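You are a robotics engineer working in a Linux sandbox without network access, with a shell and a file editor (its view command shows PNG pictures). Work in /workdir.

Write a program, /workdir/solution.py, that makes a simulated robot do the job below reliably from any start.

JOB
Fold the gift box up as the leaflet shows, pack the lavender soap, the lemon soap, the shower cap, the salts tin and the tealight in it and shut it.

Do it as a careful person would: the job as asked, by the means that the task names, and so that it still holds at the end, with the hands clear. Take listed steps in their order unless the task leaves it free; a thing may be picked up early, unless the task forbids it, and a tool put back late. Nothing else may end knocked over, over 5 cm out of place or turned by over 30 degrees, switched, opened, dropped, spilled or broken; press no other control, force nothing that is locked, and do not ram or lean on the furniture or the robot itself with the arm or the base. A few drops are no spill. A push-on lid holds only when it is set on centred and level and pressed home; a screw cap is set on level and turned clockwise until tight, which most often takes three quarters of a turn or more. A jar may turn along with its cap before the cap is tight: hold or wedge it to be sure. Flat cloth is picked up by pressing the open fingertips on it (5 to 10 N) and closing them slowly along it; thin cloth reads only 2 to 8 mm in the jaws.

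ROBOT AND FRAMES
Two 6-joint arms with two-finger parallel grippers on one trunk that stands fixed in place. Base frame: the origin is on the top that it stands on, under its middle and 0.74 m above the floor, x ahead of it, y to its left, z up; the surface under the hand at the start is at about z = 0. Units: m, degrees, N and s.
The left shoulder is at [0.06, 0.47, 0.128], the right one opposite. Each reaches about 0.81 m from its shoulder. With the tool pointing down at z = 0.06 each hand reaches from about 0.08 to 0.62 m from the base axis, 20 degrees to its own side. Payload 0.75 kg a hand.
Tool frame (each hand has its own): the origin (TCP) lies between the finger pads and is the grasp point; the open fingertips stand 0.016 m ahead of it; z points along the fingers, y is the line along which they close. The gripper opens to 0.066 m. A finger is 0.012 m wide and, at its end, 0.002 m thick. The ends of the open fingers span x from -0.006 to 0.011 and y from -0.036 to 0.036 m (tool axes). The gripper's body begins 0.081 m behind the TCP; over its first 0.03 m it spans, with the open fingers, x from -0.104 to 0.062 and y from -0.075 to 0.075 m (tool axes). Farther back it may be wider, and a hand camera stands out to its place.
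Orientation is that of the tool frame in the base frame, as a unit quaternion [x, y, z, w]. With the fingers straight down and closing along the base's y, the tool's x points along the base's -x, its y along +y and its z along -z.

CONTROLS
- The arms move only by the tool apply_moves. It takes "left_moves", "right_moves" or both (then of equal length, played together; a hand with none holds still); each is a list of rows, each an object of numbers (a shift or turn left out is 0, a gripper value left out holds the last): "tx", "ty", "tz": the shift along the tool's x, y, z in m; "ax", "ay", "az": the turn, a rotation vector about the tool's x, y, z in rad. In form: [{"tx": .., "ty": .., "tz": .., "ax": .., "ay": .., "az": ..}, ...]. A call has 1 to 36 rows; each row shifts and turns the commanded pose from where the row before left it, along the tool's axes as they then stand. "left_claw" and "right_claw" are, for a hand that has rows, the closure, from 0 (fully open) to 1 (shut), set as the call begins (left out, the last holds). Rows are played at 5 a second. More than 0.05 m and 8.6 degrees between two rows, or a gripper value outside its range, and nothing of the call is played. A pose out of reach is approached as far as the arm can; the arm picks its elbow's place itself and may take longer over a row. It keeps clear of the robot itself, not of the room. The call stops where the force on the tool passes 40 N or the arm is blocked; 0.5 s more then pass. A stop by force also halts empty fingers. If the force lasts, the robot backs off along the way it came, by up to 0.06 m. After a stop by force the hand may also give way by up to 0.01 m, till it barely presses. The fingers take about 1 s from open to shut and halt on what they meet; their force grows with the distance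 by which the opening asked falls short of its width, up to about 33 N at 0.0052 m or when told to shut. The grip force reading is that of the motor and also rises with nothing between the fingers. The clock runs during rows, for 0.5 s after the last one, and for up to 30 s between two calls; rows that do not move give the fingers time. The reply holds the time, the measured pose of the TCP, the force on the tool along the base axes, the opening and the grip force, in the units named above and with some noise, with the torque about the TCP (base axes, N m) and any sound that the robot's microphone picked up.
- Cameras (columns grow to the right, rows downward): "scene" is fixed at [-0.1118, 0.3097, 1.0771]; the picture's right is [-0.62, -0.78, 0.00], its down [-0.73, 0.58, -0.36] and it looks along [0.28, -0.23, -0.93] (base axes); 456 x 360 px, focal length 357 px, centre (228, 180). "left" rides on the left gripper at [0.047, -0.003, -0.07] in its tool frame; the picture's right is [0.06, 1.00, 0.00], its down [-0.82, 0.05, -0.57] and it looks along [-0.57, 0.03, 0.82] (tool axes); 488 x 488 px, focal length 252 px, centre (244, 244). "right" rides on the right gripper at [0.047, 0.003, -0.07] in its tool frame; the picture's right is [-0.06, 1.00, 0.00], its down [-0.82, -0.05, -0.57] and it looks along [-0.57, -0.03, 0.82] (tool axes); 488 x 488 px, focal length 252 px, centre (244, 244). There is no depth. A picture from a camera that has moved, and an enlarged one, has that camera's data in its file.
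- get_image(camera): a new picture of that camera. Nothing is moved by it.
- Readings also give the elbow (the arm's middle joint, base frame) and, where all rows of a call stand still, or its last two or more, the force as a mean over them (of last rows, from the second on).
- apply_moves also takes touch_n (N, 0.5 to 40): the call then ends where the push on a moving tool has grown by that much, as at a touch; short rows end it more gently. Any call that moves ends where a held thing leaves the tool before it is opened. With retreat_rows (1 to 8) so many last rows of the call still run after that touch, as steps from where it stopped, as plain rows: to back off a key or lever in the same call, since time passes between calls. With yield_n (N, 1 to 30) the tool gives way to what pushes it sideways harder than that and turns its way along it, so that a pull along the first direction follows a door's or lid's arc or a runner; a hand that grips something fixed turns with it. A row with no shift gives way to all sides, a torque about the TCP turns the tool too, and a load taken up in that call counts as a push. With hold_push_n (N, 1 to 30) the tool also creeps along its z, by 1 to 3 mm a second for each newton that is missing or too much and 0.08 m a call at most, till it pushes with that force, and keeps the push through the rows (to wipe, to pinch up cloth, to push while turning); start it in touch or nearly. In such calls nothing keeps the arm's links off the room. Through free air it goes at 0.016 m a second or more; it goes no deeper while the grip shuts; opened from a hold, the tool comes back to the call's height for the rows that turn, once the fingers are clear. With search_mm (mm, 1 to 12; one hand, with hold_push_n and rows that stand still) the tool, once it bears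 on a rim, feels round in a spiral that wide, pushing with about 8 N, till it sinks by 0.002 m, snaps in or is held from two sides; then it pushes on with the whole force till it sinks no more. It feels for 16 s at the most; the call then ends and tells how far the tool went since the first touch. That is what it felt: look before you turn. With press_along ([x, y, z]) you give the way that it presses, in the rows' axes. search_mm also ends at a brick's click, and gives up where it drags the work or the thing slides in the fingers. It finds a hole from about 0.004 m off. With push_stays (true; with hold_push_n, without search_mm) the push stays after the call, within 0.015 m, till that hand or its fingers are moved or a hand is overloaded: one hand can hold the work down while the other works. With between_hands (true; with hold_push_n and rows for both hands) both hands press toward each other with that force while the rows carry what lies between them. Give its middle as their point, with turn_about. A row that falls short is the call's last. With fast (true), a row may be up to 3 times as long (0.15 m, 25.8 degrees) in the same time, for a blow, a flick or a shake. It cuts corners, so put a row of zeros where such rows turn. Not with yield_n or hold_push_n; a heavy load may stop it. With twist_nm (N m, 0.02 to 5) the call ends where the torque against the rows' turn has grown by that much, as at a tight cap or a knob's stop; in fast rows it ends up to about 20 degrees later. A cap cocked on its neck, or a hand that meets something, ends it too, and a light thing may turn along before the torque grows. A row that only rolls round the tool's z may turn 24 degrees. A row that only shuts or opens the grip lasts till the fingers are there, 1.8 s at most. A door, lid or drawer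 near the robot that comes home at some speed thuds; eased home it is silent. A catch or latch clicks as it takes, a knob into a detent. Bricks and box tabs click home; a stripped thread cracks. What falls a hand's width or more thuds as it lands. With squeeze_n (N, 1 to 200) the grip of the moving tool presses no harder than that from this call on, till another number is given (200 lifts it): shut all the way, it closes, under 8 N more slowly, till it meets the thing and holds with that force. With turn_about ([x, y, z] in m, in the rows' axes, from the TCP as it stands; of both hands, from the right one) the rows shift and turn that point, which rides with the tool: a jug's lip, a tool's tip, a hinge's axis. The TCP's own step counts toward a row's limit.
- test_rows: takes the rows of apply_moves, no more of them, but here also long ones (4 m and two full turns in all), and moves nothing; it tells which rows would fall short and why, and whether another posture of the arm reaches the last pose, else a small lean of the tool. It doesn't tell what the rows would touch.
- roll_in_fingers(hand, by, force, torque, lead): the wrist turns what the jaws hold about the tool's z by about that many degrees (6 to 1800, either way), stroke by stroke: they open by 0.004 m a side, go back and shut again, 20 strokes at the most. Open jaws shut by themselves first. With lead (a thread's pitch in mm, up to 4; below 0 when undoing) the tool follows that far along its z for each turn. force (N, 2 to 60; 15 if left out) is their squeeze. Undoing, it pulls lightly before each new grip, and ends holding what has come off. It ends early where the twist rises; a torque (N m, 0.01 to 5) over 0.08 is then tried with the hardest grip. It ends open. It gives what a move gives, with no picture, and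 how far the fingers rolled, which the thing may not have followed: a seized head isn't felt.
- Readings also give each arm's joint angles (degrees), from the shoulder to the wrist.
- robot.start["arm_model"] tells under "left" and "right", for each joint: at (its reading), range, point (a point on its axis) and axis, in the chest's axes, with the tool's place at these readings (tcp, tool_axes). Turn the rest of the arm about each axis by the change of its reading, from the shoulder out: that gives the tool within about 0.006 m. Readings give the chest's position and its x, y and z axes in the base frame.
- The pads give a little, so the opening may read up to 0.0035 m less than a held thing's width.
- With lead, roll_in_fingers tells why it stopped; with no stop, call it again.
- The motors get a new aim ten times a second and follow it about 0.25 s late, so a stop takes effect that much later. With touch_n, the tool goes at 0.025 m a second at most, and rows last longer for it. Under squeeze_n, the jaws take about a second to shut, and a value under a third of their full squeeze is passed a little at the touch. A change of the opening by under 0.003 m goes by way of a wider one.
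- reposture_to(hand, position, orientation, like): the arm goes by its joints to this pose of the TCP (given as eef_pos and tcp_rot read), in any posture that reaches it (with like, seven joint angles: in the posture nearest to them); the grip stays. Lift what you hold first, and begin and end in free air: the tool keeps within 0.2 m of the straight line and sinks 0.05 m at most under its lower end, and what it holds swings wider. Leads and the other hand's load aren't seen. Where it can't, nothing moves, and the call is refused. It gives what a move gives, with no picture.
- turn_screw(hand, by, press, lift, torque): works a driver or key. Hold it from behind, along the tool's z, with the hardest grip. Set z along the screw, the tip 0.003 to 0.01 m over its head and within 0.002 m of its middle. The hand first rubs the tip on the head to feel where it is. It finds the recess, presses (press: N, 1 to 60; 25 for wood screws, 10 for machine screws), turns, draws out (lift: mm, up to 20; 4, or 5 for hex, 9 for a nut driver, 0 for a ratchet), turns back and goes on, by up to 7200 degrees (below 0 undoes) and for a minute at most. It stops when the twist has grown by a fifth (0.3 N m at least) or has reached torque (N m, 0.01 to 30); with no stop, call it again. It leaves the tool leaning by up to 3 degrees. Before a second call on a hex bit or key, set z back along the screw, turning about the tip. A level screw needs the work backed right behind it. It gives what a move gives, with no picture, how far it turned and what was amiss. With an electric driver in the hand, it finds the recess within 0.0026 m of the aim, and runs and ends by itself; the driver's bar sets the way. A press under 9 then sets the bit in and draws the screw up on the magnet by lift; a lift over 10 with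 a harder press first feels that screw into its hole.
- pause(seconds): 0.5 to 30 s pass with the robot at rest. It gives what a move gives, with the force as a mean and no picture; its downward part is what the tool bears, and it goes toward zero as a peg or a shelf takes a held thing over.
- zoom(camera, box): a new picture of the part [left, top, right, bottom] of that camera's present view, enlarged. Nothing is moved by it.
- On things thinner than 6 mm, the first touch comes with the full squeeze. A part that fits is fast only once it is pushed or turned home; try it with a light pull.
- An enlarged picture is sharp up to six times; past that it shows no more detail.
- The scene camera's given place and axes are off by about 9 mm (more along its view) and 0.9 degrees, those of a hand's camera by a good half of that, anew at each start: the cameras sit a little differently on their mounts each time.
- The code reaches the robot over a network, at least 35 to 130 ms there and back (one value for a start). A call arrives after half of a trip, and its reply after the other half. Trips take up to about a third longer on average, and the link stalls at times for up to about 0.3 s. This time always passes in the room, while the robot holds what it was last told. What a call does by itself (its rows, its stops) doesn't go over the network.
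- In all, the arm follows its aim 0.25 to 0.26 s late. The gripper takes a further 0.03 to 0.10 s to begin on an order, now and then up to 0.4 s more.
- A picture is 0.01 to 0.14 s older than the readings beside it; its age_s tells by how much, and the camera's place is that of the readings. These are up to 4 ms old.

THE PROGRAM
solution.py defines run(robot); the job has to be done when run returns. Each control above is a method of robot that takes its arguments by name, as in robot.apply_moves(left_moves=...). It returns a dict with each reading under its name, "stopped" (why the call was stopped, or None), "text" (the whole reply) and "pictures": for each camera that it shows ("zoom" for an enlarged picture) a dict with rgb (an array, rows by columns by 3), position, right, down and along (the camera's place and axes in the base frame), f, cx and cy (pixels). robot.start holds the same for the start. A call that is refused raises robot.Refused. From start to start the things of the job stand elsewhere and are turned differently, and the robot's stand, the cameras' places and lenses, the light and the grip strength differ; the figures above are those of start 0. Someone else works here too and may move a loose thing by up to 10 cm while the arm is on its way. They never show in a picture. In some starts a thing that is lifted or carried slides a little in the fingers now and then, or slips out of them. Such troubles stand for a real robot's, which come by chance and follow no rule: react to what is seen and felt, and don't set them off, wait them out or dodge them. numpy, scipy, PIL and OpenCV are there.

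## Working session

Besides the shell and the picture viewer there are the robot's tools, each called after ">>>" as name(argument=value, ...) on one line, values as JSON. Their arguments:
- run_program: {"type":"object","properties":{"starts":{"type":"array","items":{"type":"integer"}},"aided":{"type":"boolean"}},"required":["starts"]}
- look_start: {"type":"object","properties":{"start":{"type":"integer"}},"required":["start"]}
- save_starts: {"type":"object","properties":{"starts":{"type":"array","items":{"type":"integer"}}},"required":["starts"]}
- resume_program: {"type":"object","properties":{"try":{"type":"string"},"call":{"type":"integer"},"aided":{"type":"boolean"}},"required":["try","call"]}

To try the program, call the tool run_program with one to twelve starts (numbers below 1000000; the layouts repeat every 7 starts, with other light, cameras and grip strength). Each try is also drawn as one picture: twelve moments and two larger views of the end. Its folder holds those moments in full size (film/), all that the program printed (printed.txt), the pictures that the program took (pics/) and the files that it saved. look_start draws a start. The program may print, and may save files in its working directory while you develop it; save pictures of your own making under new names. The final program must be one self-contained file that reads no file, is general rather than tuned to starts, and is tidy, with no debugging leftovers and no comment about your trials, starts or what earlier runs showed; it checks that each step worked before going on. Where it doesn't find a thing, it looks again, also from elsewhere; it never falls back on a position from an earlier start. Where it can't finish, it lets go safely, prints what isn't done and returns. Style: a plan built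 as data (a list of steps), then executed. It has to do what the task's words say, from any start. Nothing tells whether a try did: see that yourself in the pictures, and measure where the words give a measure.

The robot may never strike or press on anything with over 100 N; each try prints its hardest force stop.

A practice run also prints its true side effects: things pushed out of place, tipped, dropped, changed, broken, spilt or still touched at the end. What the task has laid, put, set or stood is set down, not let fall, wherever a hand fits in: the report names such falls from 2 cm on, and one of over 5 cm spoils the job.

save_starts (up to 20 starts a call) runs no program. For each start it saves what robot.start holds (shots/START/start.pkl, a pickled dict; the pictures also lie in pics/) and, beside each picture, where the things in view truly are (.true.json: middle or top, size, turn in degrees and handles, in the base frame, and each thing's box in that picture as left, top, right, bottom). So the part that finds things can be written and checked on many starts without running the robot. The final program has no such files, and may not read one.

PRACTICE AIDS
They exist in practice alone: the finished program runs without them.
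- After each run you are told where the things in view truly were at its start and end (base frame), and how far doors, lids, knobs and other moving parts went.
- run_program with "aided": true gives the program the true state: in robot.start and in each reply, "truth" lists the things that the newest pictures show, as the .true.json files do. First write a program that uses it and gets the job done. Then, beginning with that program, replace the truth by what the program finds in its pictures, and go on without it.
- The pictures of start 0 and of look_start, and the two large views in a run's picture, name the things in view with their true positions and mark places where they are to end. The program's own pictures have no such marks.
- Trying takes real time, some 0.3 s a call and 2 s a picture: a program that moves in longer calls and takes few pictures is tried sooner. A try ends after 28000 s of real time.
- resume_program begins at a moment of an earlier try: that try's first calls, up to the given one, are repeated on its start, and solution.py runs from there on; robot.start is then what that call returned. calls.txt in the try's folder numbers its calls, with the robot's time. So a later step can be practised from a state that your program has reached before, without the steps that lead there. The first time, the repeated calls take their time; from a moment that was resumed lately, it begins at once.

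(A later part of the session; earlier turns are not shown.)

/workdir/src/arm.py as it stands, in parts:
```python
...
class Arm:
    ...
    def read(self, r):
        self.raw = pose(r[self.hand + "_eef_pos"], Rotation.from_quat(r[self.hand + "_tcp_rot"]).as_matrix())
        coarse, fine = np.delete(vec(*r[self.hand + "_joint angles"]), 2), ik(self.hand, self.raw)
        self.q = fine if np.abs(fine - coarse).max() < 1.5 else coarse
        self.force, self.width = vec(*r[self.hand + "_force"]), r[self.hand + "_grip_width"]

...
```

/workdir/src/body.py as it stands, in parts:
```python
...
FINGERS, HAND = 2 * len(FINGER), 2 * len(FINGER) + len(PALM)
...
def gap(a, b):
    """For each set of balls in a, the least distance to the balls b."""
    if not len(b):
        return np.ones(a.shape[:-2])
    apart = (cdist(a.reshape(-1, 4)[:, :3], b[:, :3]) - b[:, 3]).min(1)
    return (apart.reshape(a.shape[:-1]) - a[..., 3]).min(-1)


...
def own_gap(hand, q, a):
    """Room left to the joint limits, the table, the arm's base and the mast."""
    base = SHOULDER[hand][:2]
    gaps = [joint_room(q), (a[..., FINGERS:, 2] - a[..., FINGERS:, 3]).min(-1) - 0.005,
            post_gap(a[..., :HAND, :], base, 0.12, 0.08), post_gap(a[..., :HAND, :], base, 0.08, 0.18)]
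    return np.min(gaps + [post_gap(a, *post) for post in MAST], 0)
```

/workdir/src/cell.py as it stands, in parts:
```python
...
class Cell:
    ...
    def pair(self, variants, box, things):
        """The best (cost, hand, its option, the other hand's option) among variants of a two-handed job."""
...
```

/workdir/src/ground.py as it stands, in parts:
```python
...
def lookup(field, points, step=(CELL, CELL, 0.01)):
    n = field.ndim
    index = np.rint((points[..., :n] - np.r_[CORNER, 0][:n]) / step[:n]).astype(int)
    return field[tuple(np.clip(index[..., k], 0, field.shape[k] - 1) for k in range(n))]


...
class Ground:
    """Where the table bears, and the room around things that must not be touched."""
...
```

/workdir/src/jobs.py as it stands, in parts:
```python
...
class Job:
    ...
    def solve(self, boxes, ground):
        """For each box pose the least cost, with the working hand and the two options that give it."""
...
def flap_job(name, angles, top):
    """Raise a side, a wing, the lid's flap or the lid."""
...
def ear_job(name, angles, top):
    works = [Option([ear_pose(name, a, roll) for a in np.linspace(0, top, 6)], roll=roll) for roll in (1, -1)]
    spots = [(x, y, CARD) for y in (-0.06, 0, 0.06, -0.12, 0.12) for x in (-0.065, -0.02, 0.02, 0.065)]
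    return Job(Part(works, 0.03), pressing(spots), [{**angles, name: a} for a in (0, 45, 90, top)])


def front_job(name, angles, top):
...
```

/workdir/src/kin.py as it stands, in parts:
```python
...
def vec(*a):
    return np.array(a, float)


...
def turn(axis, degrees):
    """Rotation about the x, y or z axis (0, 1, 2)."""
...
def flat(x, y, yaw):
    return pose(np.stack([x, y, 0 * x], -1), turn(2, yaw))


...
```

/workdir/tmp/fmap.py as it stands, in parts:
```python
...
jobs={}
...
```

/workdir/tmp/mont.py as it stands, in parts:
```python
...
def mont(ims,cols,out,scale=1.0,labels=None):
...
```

```bash
cd /workdir; cat src/ground.py src/jobs.py tmp/fmap.py; cat mk.sh show.sh; cat tmp/fake.py
```

```text
# ---------------------------------------------------------------- the table and what stands on it
CELL, CORNER = 0.005, vec(-0.45, -0.75)
GRID = CORNER + CELL * np.stack(np.mgrid[:250, :300], -1)


def lookup(field, points, step=(CELL, CELL, 0.01)):
    n = field.ndim
    index = np.rint((points[..., :n] - np.r_[CORNER, 0][:n]) / step[:n]).astype(int)
    return field[tuple(np.clip(index[..., k], 0, field.shape[k] - 1) for k in range(n))]


def depth(mask):
    """How far each cell lies inside a mask (below 0: outside)."""
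    return CELL * (ndimage.distance_transform_edt(mask) - ndimage.distance_transform_edt(~mask))


class Ground:
    """Where the table bears, and the room around things that must not be touched."""

    def __init__(self, table, blocked, middle):
        self.table = depth(table)
        shares = np.linspace(0, 1, 80)[:, None, None]
        cells = GRID[blocked]
        behind = lookup(blocked, middle + shares * (cells - middle)).mean(0) * np.linalg.norm(cells - middle, axis=1)
        height = np.full(blocked.shape, -1.0)
        height[blocked] = np.minimum(0.04 + 1.4 * behind, 0.3)
        labels, count = ndimage.label(blocked)
        small = np.r_[False, ndimage.sum(blocked, labels, range(1, count + 1)) * CELL ** 2 < 0.008]
        height[small[labels]] = 0.05
        solid = height[..., None] >= 0.01 * np.arange(42)
        solid[0, 0, 0] = True
        self.distance = ndimage.distance_transform_edt(~solid, sampling=(CELL, CELL, 0.01)).astype("f4")

    def gap(self, a):
        return (lookup(self.distance, a) - a[..., 3]).min(-1)

    def card_room(self, points, moving):
        """Room of the card at these points: all of it keeps off things, what is raised also off the robot."""
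        a = np.concatenate([points, np.full(points.shape[:-1] + (1,), 0.006)], -1)
        gaps = [self.gap(a), lookup(self.table, points).min(-1) + 0.07]
        if moving.any():
            gaps += [post_gap(a[..., moving, :], *post) for post in MAST + BASES]
        return np.min(gaps, 0)


# ---------------------------------------------------------------- what each step asks of the hands
class Option:
    """One way for a hand to do its part: key poses in the box frame, and the line that it works on."""

    def __init__(self, keys, cost=0.0, line=np.nan, **details):
        self.keys, self.cost, self.line = np.array(keys), cost, line
        self.__dict__.update(details)


class Part:
    """All options of one hand in a job."""

    def __init__(self, options, width):
        self.options, self.width = options, width
        self.keys = np.array([np.r_[raised(o.keys[:1], 0.035), o.keys] for o in options])
        self.balls = hand_balls(self.keys, width)
        self.cost, self.line = np.array([(o.cost, o.line) for o in options]).T

    def only(self, good):
        return Part([o for o, keep in zip(self.options, good) if keep], self.width)

    def costs(self, hand, boxes, ground):
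        """For each box pose and option: what it costs this hand, infinite where it cannot."""
        q = ik(hand, boxes[:, None, None] @ self.keys)
        good = (joint_room(q).min(-1) > 0) & (np.abs(np.diff(q, axis=2)).max((2, 3)) < 120)
        costs = np.full(good.shape, np.inf)
        if good.any():
            a = balls(hand, q[good], self.width)
            room = np.min([own_gap(hand, q[good], a), ground.gap(a) - 0.004,
                           lookup(ground.table, a[:, 1, None, [0, FINGERS // 2]]).min(-1) - 0.01 + 0 * a[..., 0, 0]], 0)
            room = room.min(1)
            costs[good] = np.where(room > 0, 100 * np.maximum(0.015 - room, 0), np.inf)
        return costs + self.cost


class Job:
    """A working hand and a helping hand at the card, which passes through the given shapes."""

    def __init__(self, work, hold, shapes, together=True):
        self.card = np.concatenate([card_points(angles) for angles in shapes])
        self.card = self.card[np.unique(np.rint(self.card / 0.02), axis=0, return_index=True)[1]]
        raised_card = np.concatenate([card_points(angles) for angles in shapes])
        self.moving = np.abs(self.card[:, 2]) > 0.008
        hold = hold.only(gap(hold.balls, with_radii(raised_card[raised_card[:, 2] > 0.008], 0.003)).min(1) > 0.002)
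        apart = np.array([gap(hold.balls, a.reshape(-1, 4)).min(1) if together else np.ones(len(hold.options))
                          for a in work.balls])
        off = np.nan_to_num(np.abs(work.line[:, None] - hold.line))
        pair = np.where((apart > 0.014) & (off < 0.025), 60 * np.maximum(0.03 - apart, 0) + 10 * off, np.inf)
        useful = np.isfinite(pair).any(0)
        self.work, self.hold, self.pair = work, hold.only(useful), pair[:, useful]

    def solve(self, boxes, ground):
        """For each box pose the least cost, with the working hand and the two options that give it."""
        best, choice = np.full(len(boxes), np.inf), [None] * len(boxes)
        room = ground.card_room(apply(boxes, self.card), self.moving)
        for hand in SIGN:
            where = np.flatnonzero(room > 0)
            work = self.work.costs(hand, boxes[where], ground)
            where, work = where[np.isfinite(work).any(1)], work[np.isfinite(work).any(1)]
            total = work[:, :, None] + self.hold.costs(OTHER[hand], boxes[where], ground)[:, None] + self.pair
            for k, table in zip(where, total):
                w, h = np.unravel_index(table.argmin(), table.shape)
                if table[w, h] < best[k]:
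                    best[k], choice[k] = table[w, h], (hand, self.work.options[w], self.hold.options[h])
        return best, choice


def pressing(spots, across=None):
    """Ways to set the shut fingertips on one of these spots; the first spots are the better ones."""
    options = []
    for rank, spot in enumerate(np.array(spots)):
        for heading, tilt in [(0, 0)] + list(itertools.product(range(0, 360, 45), (18, 34))):
            for roll in (0, 90, 180, 270):
                T = aim(spot, leaning(turn(2, heading) @ X, tilt), turn(2, heading + roll) @ X)
                corners = apply(T, [(x, y, TIP) for x in (-0.006, 0.009) for y in (-0.002, 0.002)])
                options.append(Option([raised(T, spot[2] - corners[:, 2].min())], 0.03 * rank + tilt / 60,
                                      np.nan if across is None else spot @ across))
    return Part(options, 0)


class Lever:
    """Poses of an open hand whose outer finger works on a flap that lies beyond a crease."""

    def __init__(self, crease, out, length, roll):
        self.crease, self.out, self.length, self.roll = vec(*crease, 0), out, length, roll
        self.line = self.crease @ np.cross(Z, out)

    def finger(self, out, height, tilt, width=OPEN):
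        return aim(self.crease + out * self.out + height * Z, leaning(self.out, tilt), self.roll * self.out,
                   (0.002, self.roll * width / 2, TIP))

    def rim(self, angle, more=0.0, height=0.0):
        """The fingertip at the flap's cut edge."""
        radius = self.length + more
        return self.finger(radius * cos(angle), radius * sin(angle) + height, 5)

    def face(self, angle):
        """The fingertip on the flap's outer face."""
        radius = self.length - np.interp(angle, (0, 40, 90), (0, 0.005, 0.012))
        return self.finger(radius * cos(angle), radius * sin(angle) + 0.001,
                           np.interp(angle, (40, 90, 130, 160), (5, 10, 6, 1)))


def flap_job(name, angles, top):
    """Raise a side, a wing, the lid's flap or the lid."""
    s = -1 if name.endswith("-") else 1
    if name.startswith("side"):
        out, length, places = s * X, WALL, [(s * HX, y) for y in (0, 0.03, -0.03, 0.06, -0.06)]
        spots = [(-s * x, y, CARD) for x in (0.065, 0.03) for y in (0, 0.025, -0.025, 0.05, -0.05, 0.075, -0.075)]
    elif name.startswith("wing"):
        out, length, places = s * X, 0.0444, [(s * WING_X, y) for y in (0.245, 0.215, 0.275)]
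        spots = [(-s * x, y, CARD) for x in (0.065, 0.03) for y in (0.22, 0.195, 0.255, 0.295)]
    else:
        out, length, places = Y, 0.044, [(x, FLAP_Y) for x in (0, 0.03, -0.03)]
        spots = [(x, y, CARD) for y in (0.19, 0.16) for x in (0, 0.03, -0.03)]
    levers = [Lever(place, out, length, roll) for place in places for roll in (1, -1)]
    works = [Option([v.rim(0, 0.012), v.face(45), v.face(90), v.face(top)], 0.05 * (k // 2), v.line, lever=v)
             for k, v in enumerate(levers)]
    return Job(Part(works, OPEN), pressing(spots, np.cross(Z, out)),
               [{**angles, name: a} for a in (0, 20, 55, 90, top)])


def ear_pose(name, angle, roll, side=86.0):
    """An upright hand that holds an ear by its upper edge."""
    s, t = (-1 if name.endswith("-") else 1), (-1 if name.startswith("front") else 1)
    along = vec(-s * sin(angle), t * cos(angle), 0)
    root = vec(s * (HX + 0.037 * cos(side) / sin(side)), t * EAR_Y, 0.037)
    return aim(root + 0.046 * along, -Z, roll * np.cross(Z, along), (0.002, 0, TIP))


def ear_job(name, angles, top):
    works = [Option([ear_pose(name, a, roll) for a in np.linspace(0, top, 6)], roll=roll) for roll in (1, -1)]
    spots = [(x, y, CARD) for y in (-0.06, 0, 0.06, -0.12, 0.12) for x in (-0.065, -0.02, 0.02, 0.065)]
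    return Job(Part(works, 0.03), pressing(spots), [{**angles, name: a} for a in (0, 45, 90, top)])


def front_job(name, angles, top):
    works = []
    for x, roll in itertools.product((0, -0.022, 0.022), (1, -1)):
        edge, wall = Lever((x, -INNER_Y), -Y, 0.0515, roll), Lever((x, -HY), -Y, 0, roll)
        keys = [edge.rim(0, 0.012), wall.finger(0.046, 0.02, -20, 0), wall.finger(0.03, 0.06, -8, 0),
                wall.finger(0, 0.042, 8), wall.finger(0.105, 0.05, 26, 0.045), wall.finger(0, 0.041, 26, 0.045),
                wall.finger(0, 0.008, -8, 0)]
        works.append(Option(keys, 5 * abs(x), wall.line, lever=edge, wall=wall))
    spots = [(x, y, CARD) for y in (0.03, 0.055, 0.115) for x in (0, -0.022, 0.022)]
    shapes = [angles] + [{**angles, "front": f, "top": t} for f, t in ((0, 20), (0, 90), (45, 55), (87, 55), (90, 150))]
    return Job(Part(works, OPEN), pressing(spots, X), shapes)
import sys,time
exec(''.join(open(f'/workdir/src/{n}.py').read() for n in ('kin','body','card','ground','jobs')))
sys.path.insert(0,'tmp'); from mont import mont
g=Ground(np.pad(np.ones((248,298),bool),1),np.zeros((250,300),bool),vec(.2,-.2))
A={}
jobs={}
t=time.time()
for n in ('side+','side-'): jobs[n]=flap_job(n,A,155)
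A={**A,'side+':86,'side-':86}
for n in ('front ear+','front ear-','back ear+','back ear-'): jobs[n]=ear_job(n,A,165)
A={**A,'front ear+':85,'front ear-':85,'back ear+':90,'back ear-':90}
jobs['front']=front_job('front',A,0)
A={**A,'front':90,'top':82,'inner':97,'front ear+':90,'front ear-':90}
for n in ('wing+','wing-'): jobs[n]=flap_job(n,A,165)
A={**A,'wing+':90,'wing-':90}
jobs['flap']=flap_job('flap',A,170)
print(time.time()-t,{k:j.pair.shape for k,j in jobs.items()})
xs,ys=np.meshgrid(np.arange(.4,.039,-.02),np.arange(.16,-.341,-.02),indexing='ij')
ims=[];lab=[]
for yaw in (-30,0,30):
    for n,j in jobs.items():
        t=time.time(); c,ch=j.solve(flat(xs.ravel(),ys.ravel(),yaw+0*xs.ravel()),g); print(round(time.time()-t,1),end=' ')
        im=np.zeros((xs.size,3),'u1')
        for k,(a,b) in enumerate(zip(c,ch)):
            if b: v=255-min(a,4)*45; im[k]=(0,v,0) if b[0]=='right' else (v,v*.6,0)
        im=cv2.resize(im.reshape(*xs.shape,3),None,fx=6,fy=6,interpolation=0)
        for x in (.1,.2,.3):
            for y in (.1,0,-.1,-.2,-.3): cv2.circle(im,(int((.16-y)/.02*6+3),int((.4-x)/.02*6+3)),1,(0,0,255) if y else (255,255,255),-1)
        ims.append(np.pad(im,((16,2),(0,3),(0,0)),constant_values=200)); lab.append(f'{n} {yaw}')
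mont(ims,10,'tmp/a.png',1,lab)
cat src/kin.py src/body.py src/card.py src/arm.py src/cell.py src/ops.py src/dev.py - > solution.py
d=$(ls -dt runs/*/ | head -1); echo $d; cat $d/printed.txt | tail -12; cat $d/log.txt | sed 's,  *, ,g;s,\[ ,[,g' | cut -c1-200 | tail -${3:-60}
[ -n "$1" ] && python3 tmp/mont.py ${1:-3} ${2:-1} $(ls $d/pics/*.png | grep -v /000_)
# kinematic stand-in for the robot, to catch coding errors before a real run
import pickle,sys,os,time,json,numpy as np
src=open('/workdir/solution.py').read(); G={}; exec(compile(src,'solution.py','exec'),G); globals().update({k:v for k,v in G.items() if not k.startswith('__')})
class Fake:
    class Refused(Exception): pass
    def __init__(s,n):
        s.start=pickle.load(open(f'/workdir/shots/{n}/start.pkl','rb')); s.t=0
        s.start['truth']=json.load(open(f'/workdir/shots/{n}/pics/000_scene.true.json'))['things']
        s.T={h:pose(s.start[h+'_eef_pos'],Rotation.from_quat(s.start[h+'_tcp_rot']).as_matrix()) for h in SIGN}; s.w={h:.066 for h in SIGN}
    def reply(s):
        r=dict(t=s.t,stopped=None,text='',truth=s.start['truth'],pictures=s.start['pictures'])
        for h,T in s.T.items():
            r.update({h+'_eef_pos':T[:3,3],h+'_tcp_rot':Rotation.from_matrix(T[:3,:3]).as_quat(),h+'_joint angles':np.insert(ik(h,T),2,0),h+'_force':[0,0,0],h+'_grip_width':s.w[h]})
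        return r
    def apply_moves(s,**k):
        for h in SIGN:
            rows=k.get(h+'_moves',[]); assert len(rows)<=36
            for r in rows:
                v=[r.get(x,0) for x in ROW]; assert np.linalg.norm(v[:3])<=.05 and np.linalg.norm(v[3:])<=.15
                s.T[h]=s.T[h]@pose(v[:3],expm(v[3:]))
            if rows: n=len(rows)
            if h+'_claw' in k: assert rows; s.w[h]=.066*(1-k[h+'_claw'])
        s.t+=n*.2+.6; return s.reply()
    def pause(s,seconds): s.t+=seconds; return s.reply()
    def get_image(s,camera): r=s.reply(); r["truth"]=[] if s.t else r["truth"]; return r
os.makedirs('/tmp/fake',exist_ok=True); os.chdir('/tmp/fake'); os.system('rm -f log.txt')
t=time.time(); f=Fake(int(sys.argv[1]) if len(sys.argv)>1 else 4); G['run'](f); print('ok sim',round(f.t),'cpu',round(time.time()-t,1))
```

```bash
cd /workdir; cat tmp/x1.py
```

```text
def lift(c,hand,L,tilt=5,top=40,dwell=0):
    H=c.arms[OTHER[hand]]; B=c.box; out=B[:3,:3]@L.out; r=L.length
    c.play({hand:blend(c.arms[hand].aim,B@L.at(0,r+.01,tilt,.004),.01)+[B@L.at(0,r+.009,tilt)]},{hand:-3*Z})
    c.play({hand:blend(c.arms[hand].aim,B@L.at(0,r,tilt),.004),H.hand:[H.aim]},{hand:-10*out-3*Z,H.hand:5*out-12*Z})
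    c.play({hand:[B@L.at(a,r,tilt) for a in list(np.linspace(0,top,5)[1:])+[top]*dwell]},{hand:-8*out})
    c.locate(hand)
def backoff(c,hand,L,tilt=5,top=40):
    H=c.arms[OTHER[hand]]; B=c.box; r=L.length
    c.play({hand:[B@L.at(top,r+.012,tilt),B@L.at(top/2,r+.012,tilt)],H.hand:[H.aim]},{H.hand:-12*Z})
def raise_flap(c,name,variants=None):
    say('=====',name)
    hand,work=engage(c,variants or flap_variants(name)); L=work.lever
    for k in range(4):
        lift(c,hand,L)
        if c.angles[name]+(c.angles['top'] if name=='inner' else 0)>30: return hand,L
        backoff(c,hand,L)
    raise Trouble('no lift')
def fold(c,name,top,dwell):
    hand,L=raise_flap(c,name); B=c.box; out=B[:3,:3]@L.out; r=L.length; H=c.arms[OTHER[hand]]
    path=[B@L.at(a,np.interp(a,[40,90],[r,r-.012]),np.interp(a,[40,90],[5,10]),.0015) for a in np.linspace(40,top,10)[1:]]
    c.play({hand:path,H.hand:[H.aim]},{hand:2*(out*-sin(top)+Z*cos(top)),H.hand:-12*Z})
    c.locate(hand); c.wait(dwell)
    c.play({hand:[B@L.at(a,r-.012,10,.0015) for a in np.linspace(top,80,5)[1:]]+[B@L.at(75,r+.025,10)]})
    c.locate(hand)
def ear_pose(s,t,e,roll,r=.046,z=.037,side=86):
    d=vec(-s*sin(e),t*cos(e),0)
    p=vec(s*(HX+z/np.tan(np.radians(side))),t*EAR_Y,z)+r*d
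    return aim(p,-Z,roll*np.cross(Z,d),(.002,0,TIP))
def ear_variants(s,t):
    works=[Option([ear_pose(s,t,e,roll) for e in (0,40,80,120,165)],.03,roll=roll) for roll in (1,-1)]
    spots=[(-s*.07,-t*.06),(-s*.07,t*.06),(-s*.07,0),(0,-t*.07),(-s*.04,-t*.03)]
    holds=press_options(spots,np.arange(len(spots))*.1)
    return [(h,works,holds) for h in SIGN]
def ear(c,s,t,dwell=4,top=165):
    say('===== ear',s,t)
    hand,w=engage(c,ear_variants(s,t)); B=c.box
    c.go(hand,B@ear_pose(s,t,0,w.roll,side=82),.01)
    c.play({hand:[c.arms[hand].aim]*3},None,{hand:0},squeeze_n=200)
    c.play({hand:[B@ear_pose(s,t,e,w.roll) for e in np.linspace(0,80,11)[1:]]})
    c.locate(hand)
    c.play({hand:[B@ear_pose(s,t,e,w.roll) for e in np.linspace(80,top,int((top-80)/8)+2)[1:]]})
    c.locate(hand); c.wait(dwell)
    c.play({hand:[B@ear_pose(s,t,e,w.roll) for e in np.linspace(top,90,int((top-90)/8)+2)[1:]]})
    c.play({hand:[c.arms[hand].aim]*3+blend(c.arms[hand].aim,raised(c.arms[hand].aim,.04))},None,{hand:.025})
    c.locate(hand)

def reach(c,variants):
    if c.pair(variants,c.box,c.loose()) is None:
        cand=sorted([(dx,dy) for dx in np.arange(-.04,.061,.02) for dy in np.arange(-.14,.15,.02)],key=lambda d:np.hypot(*d))
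        for d in cand:
            B=pose((*d,0))@c.box
            if c.pair(variants,B,c.loose()) is not None:
                say('shove',d)
                for a in c.arms.values():
                    if a.push.any(): release(c,a.hand)
                    c.travel(a.hand,rest_pose(a.hand))
                shove(c,pose((*(np.array(d)*1.2),0))@c.box); c.locate(); return

def front_variants():
    out=[]
    for x in (0,-.022,.022):
        works=[]
        for roll in (1,-1):
            L=Lever((x,-INNER_Y),-Y,.0515,roll); F=Lever((x,-HY),-Y,0,roll)
            works.append(Option([L.at(0,.0635,5),F.hand_at(.05,.045,8),F.hand_at(0,.042,8),F.hand_at(.13,.045,25,.035),F.hand_at(0,.025,0,.02)],OPEN,lever=L))
        holds=press_options([(x,y) for y in (.03,.06,.08,.11)],[0,0,0,.3])
        out+=[(h,works,holds) for h in SIGN]
    return out

def scuff(c,name,variants):
    say('=====',name)
    hand,work=engage(c,variants); L=work.lever
    for k in range(4):
        lift(c,hand,L,dwell=5); backoff(c,hand,L); c.locate(hand)
        if c.angles[name]+(c.angles['top'] if name=='inner' else 0)>5: return hand,L
    raise Trouble('no lift')


def mid(F,u,z,t=0): return F.hand_at(u,z,t,0)
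def front_up(c):
    hand,L=scuff(c,'inner',front_variants()); B=c.box; H=c.arms[OTHER[hand]]; out=B[:3,:3]@L.out
    F=Lever((L.crease[0],-HY),L.out,0,L.roll)
    c.play({hand:[B@F.hand_at(u,z,5) for u,z in ((.122,.008),(.119,.002),(.114,.001),(.11,.001))],H.hand:[H.aim]},{hand:-3*out,H.hand:-12*Z})
    c.play({hand:[B@F.hand_at(u,z,5) for u,z in ((.107,.014),(.099,.028),(.091,.038),(.085,.042))]},{hand:-3*out})
    c.locate(hand)
    c.play({hand:[B@mid(F,.055,.03),B@mid(F,.058,.017)]})
    c.play({hand:[c.arms[hand].aim]*5},None,{hand:0},squeeze_n=200); c.locate(hand)
    c.play({hand:[B@mid(F,u,z,t) for u,z,t in ((.055,.019,-5),(.051,.02,-10),(.047,.02,-15),(.046,.02,-20))],H.hand:[H.aim]},{hand:-12*out,H.hand:6*out-12*Z}); c.locate(hand)
    c.wait(2); c.locate(hand)
    c.play({hand:[B@mid(F,.054*cos(a)-.007*sin(a),.02+.053*sin(a),-20+a/4) for a in (0,12,24,36,48)],H.hand:[H.aim]},{H.hand:-12*Z}); c.locate(hand)
    c.play({hand:[c.arms[hand].aim]*3+[B@F.hand_at(.064,z,5) for z in (.04,.025,.012)]},None,{hand:OPEN}); c.locate(hand)
    return hand,F
def front_roll(c,hand,F):
    B=c.box; H=c.arms[OTHER[hand]]; out=B[:3,:3]@F.out
    c.play({hand:[B@F.hand_at(u,z,8) for u,z in ((.052,.013),(.045,.022),(.035,.032),(.024,.039),(.013,.042),(.006,.042))]})
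    c.locate(hand)
    c.play({hand:[B@F.hand_at(.006,.042,t) for t in (15,22,29,35,40)]})
    c.locate(hand)
    for w in (.055,.045,.038):
        c.play({hand:[B@F.hand_at(.006,.042,40,w)]},None,{hand:w})
    c.locate(hand)
    for t,z,w in ((25,.040,.034),(14,.036,.031),(6,.031,.026),(0,.027,.02),(0,.024,.014)):
        c.play({hand:blend(c.arms[hand].aim,B@F.hand_at(.004,z,t,w))},None,{hand:w})
        c.locate(hand)
    c.play({hand:[B@F.hand_at(.0015,.02,0,.0095)]*4},None,{hand:0})
    c.locate(hand)
    c.play({hand:[c.arms[hand].aim]*3+blend(c.arms[hand].aim,raised(c.arms[hand].aim,.06))},None,{hand:.03})
    c.locate(hand)
def side(c,name,top,dwell):
    hand,L=scuff(c,name,flap_variants(name)); B=c.box; out=B[:3,:3]@L.out; r=L.length; H=c.arms[OTHER[hand]]
    c.play({hand:[B@L.at(0,r+.011,5,.008),B@L.at(0,r+.008,5,.002),B@L.at(0,r+.004,5,.001),B@L.at(0,r,5,.001)],H.hand:[H.aim]},{hand:-3*out,H.hand:-12*Z})
    path=[B@L.at(a,np.interp(a,[0,40,90],[r,r-.005,r-.012]),np.interp(a,[40,90],[5,10]),.001) for a in np.linspace(0,top,13)[1:]]
    c.play({hand:path},{hand:-2*out})
    c.locate(hand); c.wait(dwell)
    c.play({hand:[B@L.at(a,r-.012,10,.0015) for a in np.linspace(top,80,5)[1:]]+[B@L.at(75,r+.025,10)]})
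    c.locate(hand)
def fork(F,ua,z,w,t=0): return F.hand_at(ua+w,z,t,w)
def roll2(c,hand,F,look=True):
    B=c.box; H=c.arms[OTHER[hand]]; out=B[:3,:3]@F.out; A=c.arms[hand]
    def go(pts,w):
        c.play({hand:[B@fork(F,u,z,w) for u,z in pts]},None,{hand:w})
        if look: c.locate(hand)
    c.play({hand:blend(A.aim,B@fork(F,.02,.095,.052))+[B@fork(F,u,z,.052) for u,z in ((.05,.095),(.078,.09),(.078,.062))]},None,{hand:.052})
    go([(.055,.058),(.04,.06),(.025,.066),(.01,.069)],.052)
    go([(-.005,.069),(-.02,.066)],.052)
    go([(-.03,.062),(-.038,.056)],.052)
    go([(-.039,.05),(-.038,.044)],.052)
    go([(-.037,.041)],.041)
    go([(-.034,.035),(-.03,.03)],.034)
    go([(-.024,.025)],.027)
    go([(-.017,.0216)],.02)
    go([(-.011,.02)],.013)
    c.play({hand:[B@F.hand_at(.0015,.02,0,.0095)]*4},None,{hand:0})
    c.locate(hand)
    c.play({hand:[c.arms[hand].aim]*3+blend(c.arms[hand].aim,raised(c.arms[hand].aim,.06))},None,{hand:.03})
    c.locate(hand)
def roll3(c,hand,F,look=True):
    B=c.box; H=c.arms[OTHER[hand]]; out=B[:3,:3]@F.out; A=c.arms[hand]
    def go(pts,w):
        c.play({hand:[B@F.hand_at(u,z,t,w) for u,z,t in pts]},None,{hand:w})
        if look: c.locate(hand)
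    go([(.04,.09,5),(.066,.08,5),(.066,.05,5),(.064,.025,5),(.062,.01,5),(.052,.011,8),(.045,.02,12),(.035,.029,18),(.024,.036,24),(.013,.04,28)],OPEN)
    go([(.007,.041,30),(.002,.041,30)],OPEN)
    go([(.002,.041,30)],.046)
    go([(.002,.041,24),(.002,.041,18)],.044)
    go([(.002,.041,12),(.002,.041,5)],.042)
    go([(.002,.036,0)],.038)
    go([(.002,.03,0)],.032)
    go([(.002,.025,0)],.025)
    go([(.002,.022,0)],.017)
    go([(.0015,.02,0)]*4,0)
    c.play({hand:[c.arms[hand].aim]*3+blend(c.arms[hand].aim,raised(c.arms[hand].aim,.06))},None,{hand:.03})
    c.locate(hand)
def roll4(c,hand,F,look=True):
    B=c.box; H=c.arms[OTHER[hand]]; out=B[:3,:3]@F.out; A=c.arms[hand]
    def go(pts,w):
        c.play({hand:[B@F.hand_at(u,z,t,w) for u,z,t in pts]},None,{hand:w})
        if look: c.locate(hand)
    go([(.04,.09,10),(.058,.08,15),(.058,.06,20),(.056,.04,24),(.05,.028,28),(.035,.03,30),(.024,.036,30),(.013,.04,30)],OPEN)
    go([(.007,.041,32),(.002,.041,32)],OPEN)
    go([(.002,.041,32)],.04)
    go([(.002,.041,24),(.002,.041,18)],.04)
    go([(.002,.041,12),(.002,.041,5)],.038)
    go([(.002,.036,0)],.034)
    go([(.002,.03,0)],.029)
    go([(.002,.025,0)],.023)
    go([(.002,.022,0)],.016)
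    go([(.0015,.02,0)]*4,0)
    go([(.0015,.02,0)]*3,.025)
    c.play({hand:blend(c.arms[hand].aim,raised(c.arms[hand].aim,.06))})
    c.locate(hand)
def roll5(c,hand,F,look=True):
    B=c.box; H=c.arms[OTHER[hand]]; out=B[:3,:3]@F.out; A=c.arms[hand]
    def go(pts,w,**k):
        c.play({hand:[B@F.hand_at(u,z,t,w) for u,z,t in pts]},None,{hand:w},**k)
        if look: c.locate(hand)
    go([(.052,.013,8),(.045,.022,8),(.035,.032,8),(.024,.039,8),(.013,.042,8),(.004,.042,8),(0,.042,8)]+[(0,.042,8)]*8,OPEN)
    go([(.02,.042,8),(.045,.045,8),(.055,.075,8),(.055,.11,12),(.08,.10,20),(.09,.07,26),(.085,.058,26)],OPEN)
    go([(.07,.052,26),(.055,.049,26),(.04,.046,26)],.045)
    go([(.03,.043,26),(.02,.041,26),(.01,.041,26),(.002,.041,26)],.045)
    go([(.002,.041,20),(.002,.041,12),(.002,.041,5)],.04)
    go([(.002,.034,0)],.035)
    go([(.002,.026,0),(.002,.018,0),(.002,.008,0)],.03)
    go([(.002,.008,0)],.018)
    go([(-.002,.008,0)]*4,0,squeeze_n=200)
    for k in range(4):
        go([(-.002,.008,t) for t in (4,8,4,0,-4,-8,-4,0)*2],0)
        if 'click' in c.reply['text']: break
    go([(.008,.01,0)]*3,.025)
    c.play({hand:blend(c.arms[hand].aim,raised(c.arms[hand].aim,.07))})
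    c.locate(hand)
def flap(c,name,top,dwell):
    hand,L=scuff(c,name,flap_variants(name)); B=c.box; out=B[:3,:3]@L.out; r=L.length; H=c.arms[OTHER[hand]]
    c.play({hand:[B@L.at(0,r+.011,5,.008),B@L.at(0,r+.008,5,.002),B@L.at(0,r+.004,5,.001),B@L.at(0,r,5,.001)],H.hand:[H.aim]},{hand:-3*out,H.hand:-12*Z})
    def at(a): return B@L.at(a,np.interp(a,[0,40,90],[r,r-.005,r-.012]),np.interp(a,[40,90,130,160],[5,10,6,1]),.001)
    c.play({hand:[at(a) for a in np.linspace(0,top,15)[1:]]},{hand:-2*out})
    c.locate(hand); c.wait(dwell)
    c.play({hand:[at(a) for a in np.linspace(top,85,6)[1:]]+[B@L.at(80,r+.025,10)]})
    c.locate(hand)
def ear_variants(s,t):
    works=[Option([ear_pose(s,t,e,roll) for e in (0,40,80,120,165)],.03,roll=roll) for roll in (1,-1)]
    spots=[(-s*.07,-t*.06),(-s*.07,t*.06),(-s*.07,0),(0,-t*.06),(-s*.04,-t*.03),(-s*.04,.12)]
    holds=press_options(spots,np.arange(len(spots))*.1)
    return [(h,works,holds) for h in SIGN]
def reach(c,variants):
    if c.pair(variants,c.box,c.loose()) is None:
        cand=sorted([(dx,dy) for dx in np.arange(-.04,.061,.02) for dy in np.arange(-.14,.15,.02)],key=lambda d:np.hypot(*d))
        for d in cand:
            B=pose((*d,0))@c.box; B2=pose((*(np.array(d)*1.2),0))@c.box
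            if c.pair(variants,B,c.loose()) is not None and c.pair(variants,B2,c.loose()) is not None:
                say('shove',d)
                for a in c.arms.values():
                    if a.push.any(): release(c,a.hand)
                    c.travel(a.hand,rest_pose(a.hand))
                shove(c,pose((*(np.array(d)*1.1),0))@c.box); c.locate(); return
```

```bash
cd /workdir; python3 - <<'EOF'
s=open('src/jobs.py').read()
s=s.replace("""            room = np.min([own_gap(hand, q[good], a), ground.gap(a) - 0.004,
                           lookup(ground.table, a[:, 1, None, [0, FINGERS // 2]]).min(-1) - 0.01 + 0 * a[..., 0, 0]], 0)
            room = room.min(1)
""","""            room = np.minimum(own_gap(hand, q[good], a), ground.gap(a) - 0.004).min(1)
            room = np.minimum(room, lookup(ground.table, a[:, 1, [0, FINGERS // 2]]).min(-1) - 0.01)
""")
open('src/jobs.py','w').write(s)
EOF
time python3 tmp/fmap.py
```

```text
8.800049543380737 {'side+': (10, 51), 'side-': (10, 51), 'front ear+': (2, 279), 'front ear-': (2, 279), 'back ear+': (2, 279), 'back ear-': (2, 279), 'front': (6, 149), 'wing+': (6, 29), 'wing-': (6, 29), 'flap': (6, 2)}
0.6 0.3 1.8 1.2 0.8 1.5 0.6 0.2 0.2 0.1 0.7 0.3 2.0 1.2 1.5 1.1 0.8 0.3 0.2 0.2 0.7 0.3 1.6 1.6 1.1 0.8 1.8 0.2 0.2 0.1 
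real	0m35.199s
user	0m23.995s
sys	0m11.261s
```

View /workdir/start0/pics/000_scene.png

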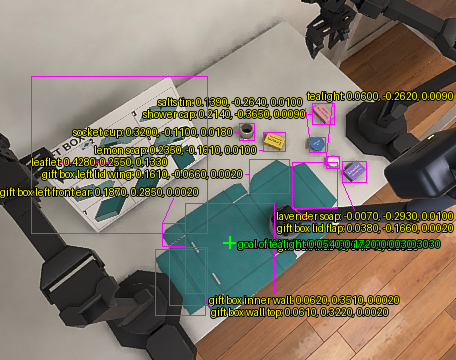

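View /workdir/tmp/a.png

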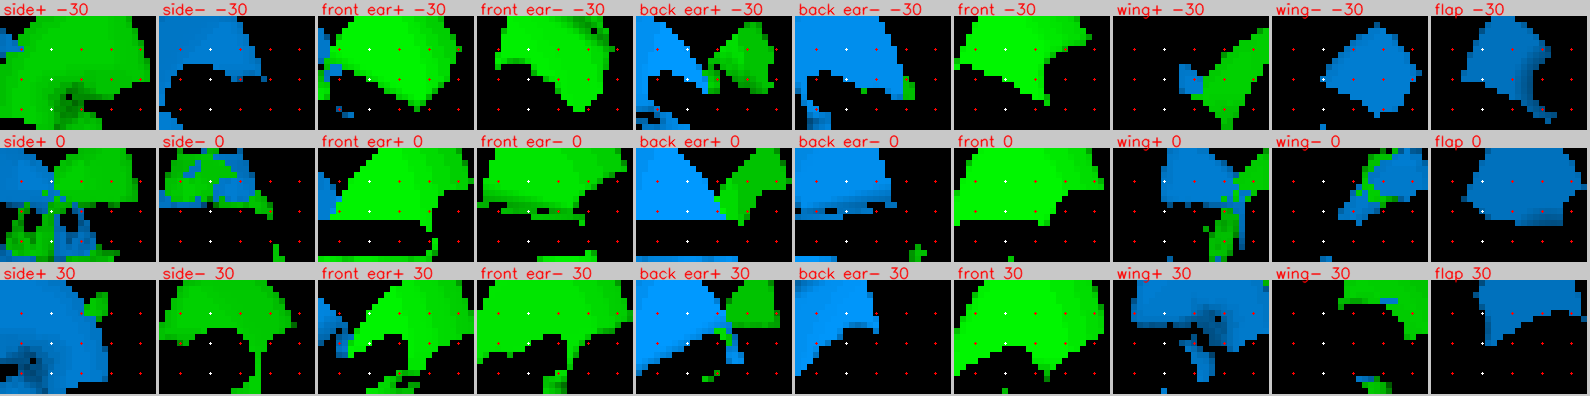

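```bash
cd /workdir; cat tmp/map.py; cat tmp/mont.py; python3 -c "
import json
for n in range(7):
    t=json.load(open(f'shots/{n}/pics/000_scene.true.json'))
    print(n,[(x['name'][:14],[round(v,3) for v in x['centre'][:2]],x.get('yaw')) for x in t['things'] if not x['name'].startswith('gift box ')])
print(t.keys())
"
```

```text
import pickle,json,glob,sys
exec(open('src/kin.py').read()); exec(open('src/card.py').read())
sys.path.insert(0,'tmp'); from mont import mont
ims=[]
for L in range(7):
    things={}
    for n in (L,L+7):
        for f in glob.glob(f'shots/{n}/pics/*.true.json'):
            t=json.load(open(f)); t=t if isinstance(t,list) else t['things']
            for x in t: things[x['name']]=x
    s=pickle.load(open(f'shots/{L}/start.pkl','rb')); c=s['pictures']['scene']
    m=-1 if L in(0,2,5) else 1
    S=450
    xs,ys=np.meshgrid(0.6-np.arange(int(.85*S))/S,(0.6-np.arange(int(1.2*S))/S)*m,indexing='ij')
    P=np.stack([xs,ys,0*xs],-1)-c['position']; w=P@c['along']
    im=cv2.remap(np.ascontiguousarray(c['rgb'][...,::-1]),np.float32(P@c['right']/w*c['f']+c['cx']),np.float32(P@c['down']/w*c['f']+c['cy']),cv2.INTER_LINEAR)
    def px(x,y): return int((0.6-y*m)*S),int((0.6-x)*S)
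    for g in np.arange(-.2,.61,.1):
        for h in np.arange(-.6,.61,.1): cv2.circle(im,px(g,h),1,(0,0,255),-1)
    cv2.circle(im,px(0,0),4,(0,255,255),1)
    for y in(.47,-.47): cv2.circle(im,px(.06,y),4,(0,255,255),1)
    print(L,{k[:8]:(v['centre'][0],round(m*v['centre'][1],3),v['yaw']) for k,v in things.items() if not k.startswith('gift box ')})
    ims.append(im)
mont(ims,3,'tmp/a.png',1,list(range(7)))
import sys,cv2,numpy as np
def mont(ims,cols,out,scale=1.0,labels=None):
    h=max(i.shape[0] for i in ims);w=max(i.shape[1] for i in ims)
    rows=(len(ims)+cols-1)//cols
    M=np.zeros((rows*h,cols*w,3),np.uint8)
    for k,i in enumerate(ims):
        i=i.copy()
        if labels: cv2.putText(i,str(labels[k]),(3,14),0,0.5,(0,0,255),1,cv2.LINE_AA)
        M[k//cols*h:k//cols*h+i.shape[0],k%cols*w:k%cols*w+i.shape[1]]=i
    if scale!=1: M=cv2.resize(M,None,fx=scale,fy=scale,interpolation=cv2.INTER_AREA if scale<1 else cv2.INTER_CUBIC)
    cv2.imwrite(out,M)
if __name__=='__main__':
    fs=sys.argv[3:]
    mont([cv2.imread(f) for f in fs],int(sys.argv[1]),'/workdir/tmp/a.png',float(sys.argv[2]),[f.split('/')[-1][:-4] for f in fs])
0 [('gift box', [0.054, 0.174], 177.0), ('lavender soap', [-0.007, -0.293], -89.0), ('lemon soap', [0.235, -0.161], 27.0), ('shower cap', [0.214, -0.365], -2.0), ('salts tin', [0.139, -0.264], -96.0), ('tealight', [0.06, -0.262], -76.0), ('leaflet', [0.428, 0.255], -89.0), ('socket cup', [0.32, -0.11], -98.0)]
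1 [('gift box', [0.151, -0.222], 4.0), ('lavender soap', [0.271, 0.378], 110.0), ('lemon soap', [0.108, 0.326], -141.0), ('shower cap', [0.199, 0.511], 153.0), ('tealight', [0.241, 0.302], 86.0)]
2 [('gift box', [0.076, 0.246], 147.0), ('lavender soap', [0.069, -0.32], -84.0), ('lemon soap', [0.124, -0.169], 20.0), ('shower cap', [0.216, -0.44], -2.0), ('salts tin', [0.205, -0.09], -101.0), ('tealight', [0.041, -0.141], -80.0), ('socket cup', [0.32, -0.11], -98.0), ('leaflet', [0.457, 0.246], -92.0)]
3 [('gift box', [0.202, -0.157], -30.0), ('lavender soap', [0.126, 0.351], 108.0), ('lemon soap', [0.159, 0.256], -164.0), ('shower cap', [0.273, 0.477], 134.0), ('salts tin', [0.063, 0.103], 71.0), ('tealight', [0.319, 0.234], 76.0)]
4 [('gift box', [0.229, -0.203], -8.0), ('lavender soap', [0.191, 0.353], 120.0), ('lemon soap', [0.132, 0.243], -162.0), ('shower cap', [0.236, 0.468], -178.0), ('salts tin', [0.221, 0.24], 62.0), ('tealight', [0.394, 0.271], 116.0)]
5 [('gift box', [0.124, 0.208], 151.0), ('lavender soap', [0.123, -0.231], -55.0), ('lemon soap', [0.263, -0.229], -5.0), ('shower cap', [0.236, -0.352], 2.0), ('salts tin', [0.196, -0.109], -120.0), ('tealight', [0.018, -0.215], -128.0), ('socket cup', [0.32, -0.11], -98.0), ('leaflet', [0.462, 0.185], -82.0)]
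6 [('gift box', [0.168, -0.202], 2.0), ('lavender soap', [0.171, 0.356], 118.0), ('lemon soap', [0.089, 0.291], 177.0), ('shower cap', [0.256, 0.416], 179.0), ('salts tin', [0.187, 0.232], 62.0), ('tealight', [0.293, 0.212], 121.0)]
dict_keys(['time_s', 'things'])
```

```bash
cd /workdir; sed -i "s/^exec(open('src\/kin.py').read()); exec(open('src\/card.py').read())/exec(''.join(open(f'src\/{n}.py').read() for n in ('kin','body','card')))/" tmp/map.py; python3 tmp/map.py >/dev/null
```

```text
(no output)
```

View /workdir/tmp/a.png

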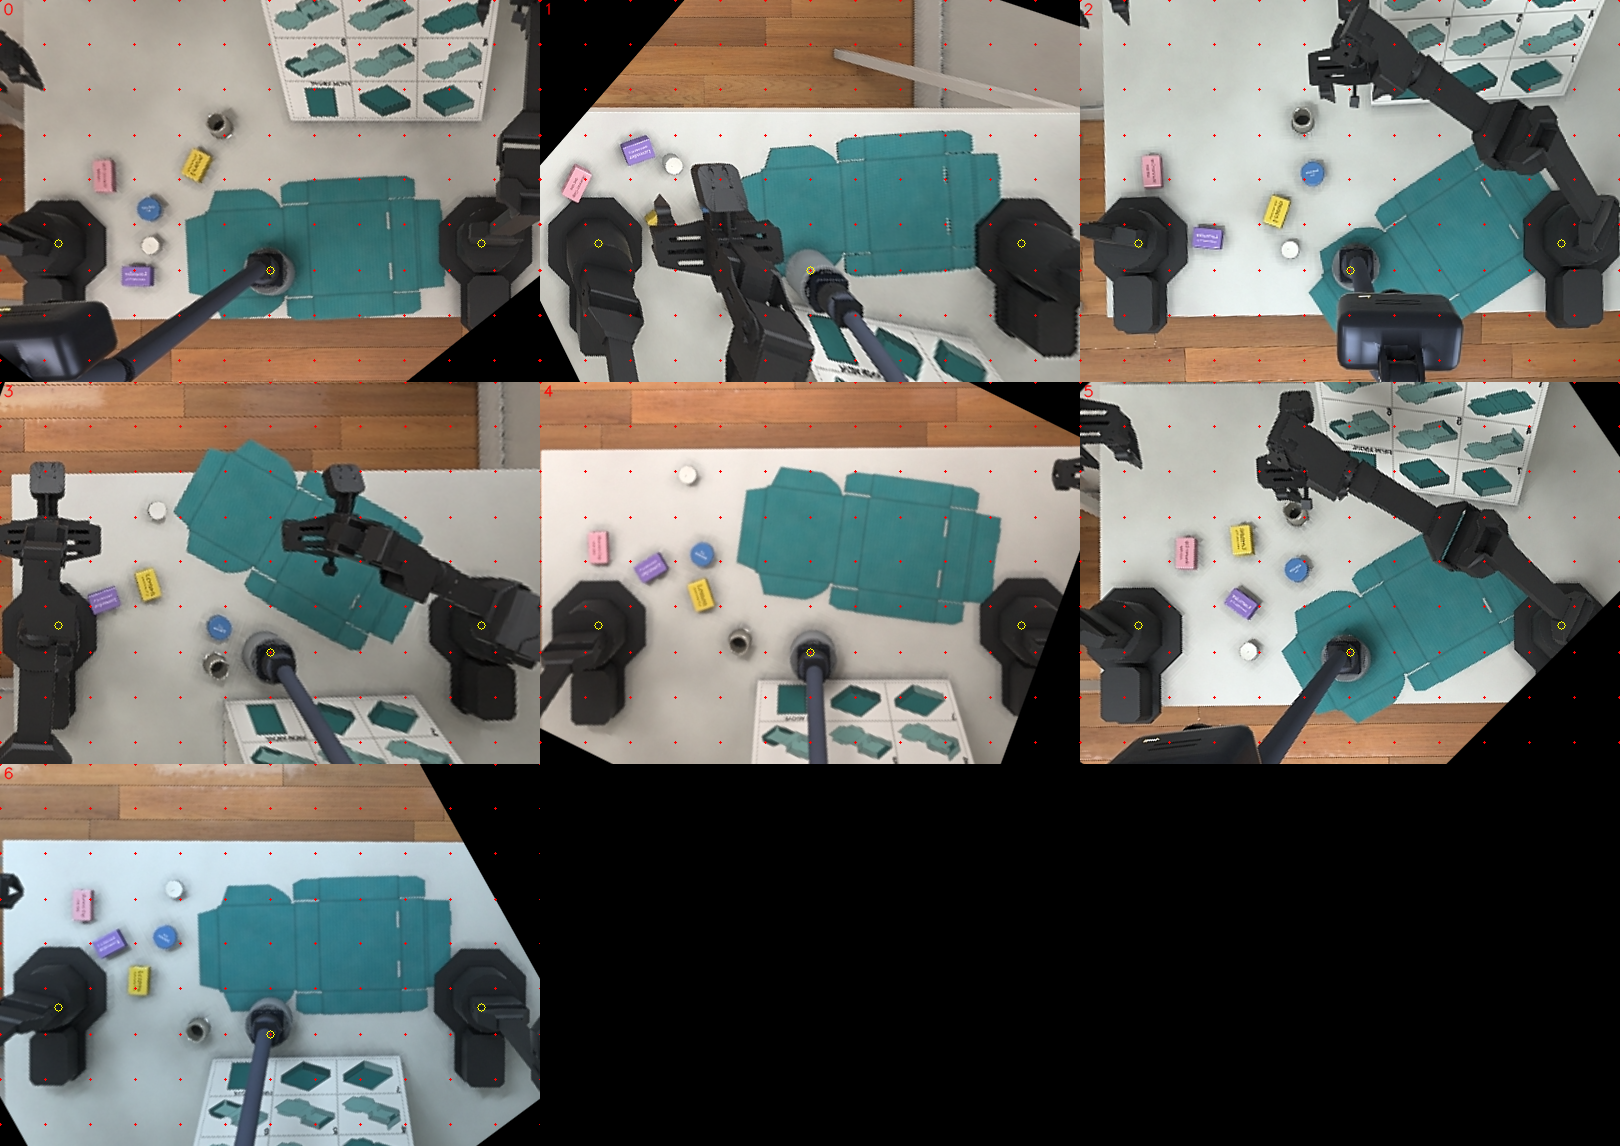

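```bash
cd /workdir; cat > tmp/layouts.py <<'EOF'
# approximate true grounds, real frame
LAY={0:dict(box=(.054,.174,177),tab=(-.11,.65,-.55,.75),leaf=(.428,.255,1),cup=(.32,-.11)),
     2:dict(box=(.076,.246,147),tab=(-.11,.65,-.55,.75),leaf=(.457,.246,-2),cup=(.32,-.11)),
     5:dict(box=(.124,.208,151),tab=(-.11,.65,-.55,.75),leaf=(.462,.185,8),cup=(.32,-.11)),
     1:dict(box=(.151,-.222,4),tab=(-.44,.35,-.7,.6),leaf=(-.215,-.17,-14),cup=(-.03,.10)),
     3:dict(box=(.202,-.157,-30),tab=(-.44,.40,-.7,.57),leaf=(-.2,-.11,-1),cup=(-.03,.12)),
     4:dict(box=(.229,-.203,-8),tab=(-.44,.44,-.7,.6),leaf=(-.16,-.1,0),cup=(.025,.155)),
     6:dict(box=(.168,-.202,2),tab=(-.44,.42,-.7,.6),leaf=(-.15,-.08,0),cup=(.01,.16))}
def true_ground(n):
    L=LAY[n%7]; x,y=GRID[...,0],GRID[...,1]; t=L['tab']
    table=(x>t[0])&(x<t[1])&(y>t[2])&(y<t[3])
    p=(GRID-L['leaf'][:2])@turn(2,L['leaf'][2])[:2,:2]
    blocked=(np.abs(p[...,0])<.0965)&(np.abs(p[...,1])<.21)|(np.linalg.norm(GRID-L['cup'],axis=-1)<.03)
    return Ground(table,blocked,vec(*L['box'][:2]))
EOF
cat > tmp/fmap.py <<'EOF'
import os; os.environ['OPENBLAS_NUM_THREADS']='1'
import sys,time
exec(''.join(open(f'/workdir/src/{n}.py').read() for n in ('kin','body','card','ground','jobs'))+open('tmp/layouts.py').read())
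sys.path.insert(0,'tmp'); from mont import mont
A={}
jobs={}
t=time.time()
jobs['side+']=flap_job('side+',A,155); jobs['side-']=flap_job('side-',{'side+':86},155)
A={**A,'side+':86,'side-':86}
for n in ('front ear+','front ear-','back ear+','back ear-'): jobs[n]=ear_job(n,A,165)
A={**A,'front ear+':85,'front ear-':85,'back ear+':90,'back ear-':90}
jobs['front']=front_job('front',A,0)
A={**A,'front':90,'top':82,'inner':97,'front ear+':90,'front ear-':90}
for n in ('wing+','wing-'): jobs[n]=flap_job(n,A,165)
A={**A,'wing+':90,'wing-':90}
jobs['flap']=flap_job('flap',A,170)
print(time.time()-t,{k:j.pair.shape for k,j in jobs.items()})
xs,ys=np.meshgrid(np.arange(.4,.039,-.02),np.arange(.16,-.341,-.02),indexing='ij')
ims=[];lab=[]
for arg in sys.argv[1:]:
    L,*d=map(int,arg.split(',')); g=true_ground(L); m=-1 if L in(0,2,5) else 1; yaw=LAY[L]['box'][2]+m*(d[0] if d else 0)
    for n,j in jobs.items():
        if m<0 and n[-1] in '+-': pass
        c,ch=j.solve(flat(xs.ravel(),m*ys.ravel(),yaw+0*xs.ravel()),g)
        im=np.zeros((xs.size,3),'u1')
        for k,(a,b) in enumerate(zip(c,ch)):
            if b: v=255-min(a,4)*45; im[k]=(0,v,0) if (b[0]=='right')==(m>0) else (v,v*.6,0)
        im=cv2.resize(im.reshape(*xs.shape,3),None,fx=6,fy=6,interpolation=0)
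        for x in (.1,.2,.3):
            for y in (.1,0,-.1,-.2,-.3): cv2.circle(im,(int((.16-y)/.02*6+3),int((.4-x)/.02*6+3)),1,(0,0,255) if y else (255,255,255),-1)
        ims.append(np.pad(im,((16,2),(0,3),(0,0)),constant_values=200)); lab.append(f'{n} {arg}')
mont(ims,10,'tmp/a.png',1,lab)
EOF
python3 - <<'EOF'
s=open('/workdir/tmp/fmap.py').read()
s=s.replace("jobs['side+']=flap_job('side+',A,155); jobs['side-']=flap_job('side-',{'side+':86},155)","for n in ('side+','side-'): jobs[n]=flap_job(n,A,155)")
s=s.replace("""        if m<0 and n[-1] in '+-': pass
""","""        if m<0 and n[-1] in '+-': j=jobs[n[:-1]+'+-'[n[-1]=='+']]
""")
open('/workdir/tmp/fmap.py','w').write(s)
EOF
time python3 tmp/fmap.py 0 0,-20 0,-40 0,20 2 5 1 3 6
```

```text
24.2936794757843 {'side+': (10, 51), 'side-': (10, 51), 'front ear+': (2, 279), 'front ear-': (2, 279), 'back ear+': (2, 279), 'back ear-': (2, 279), 'front': (6, 149), 'wing+': (6, 29), 'wing-': (6, 29), 'flap': (6, 2)}
real	1m15.755s
user	0m44.919s
sys	0m23.441s
```

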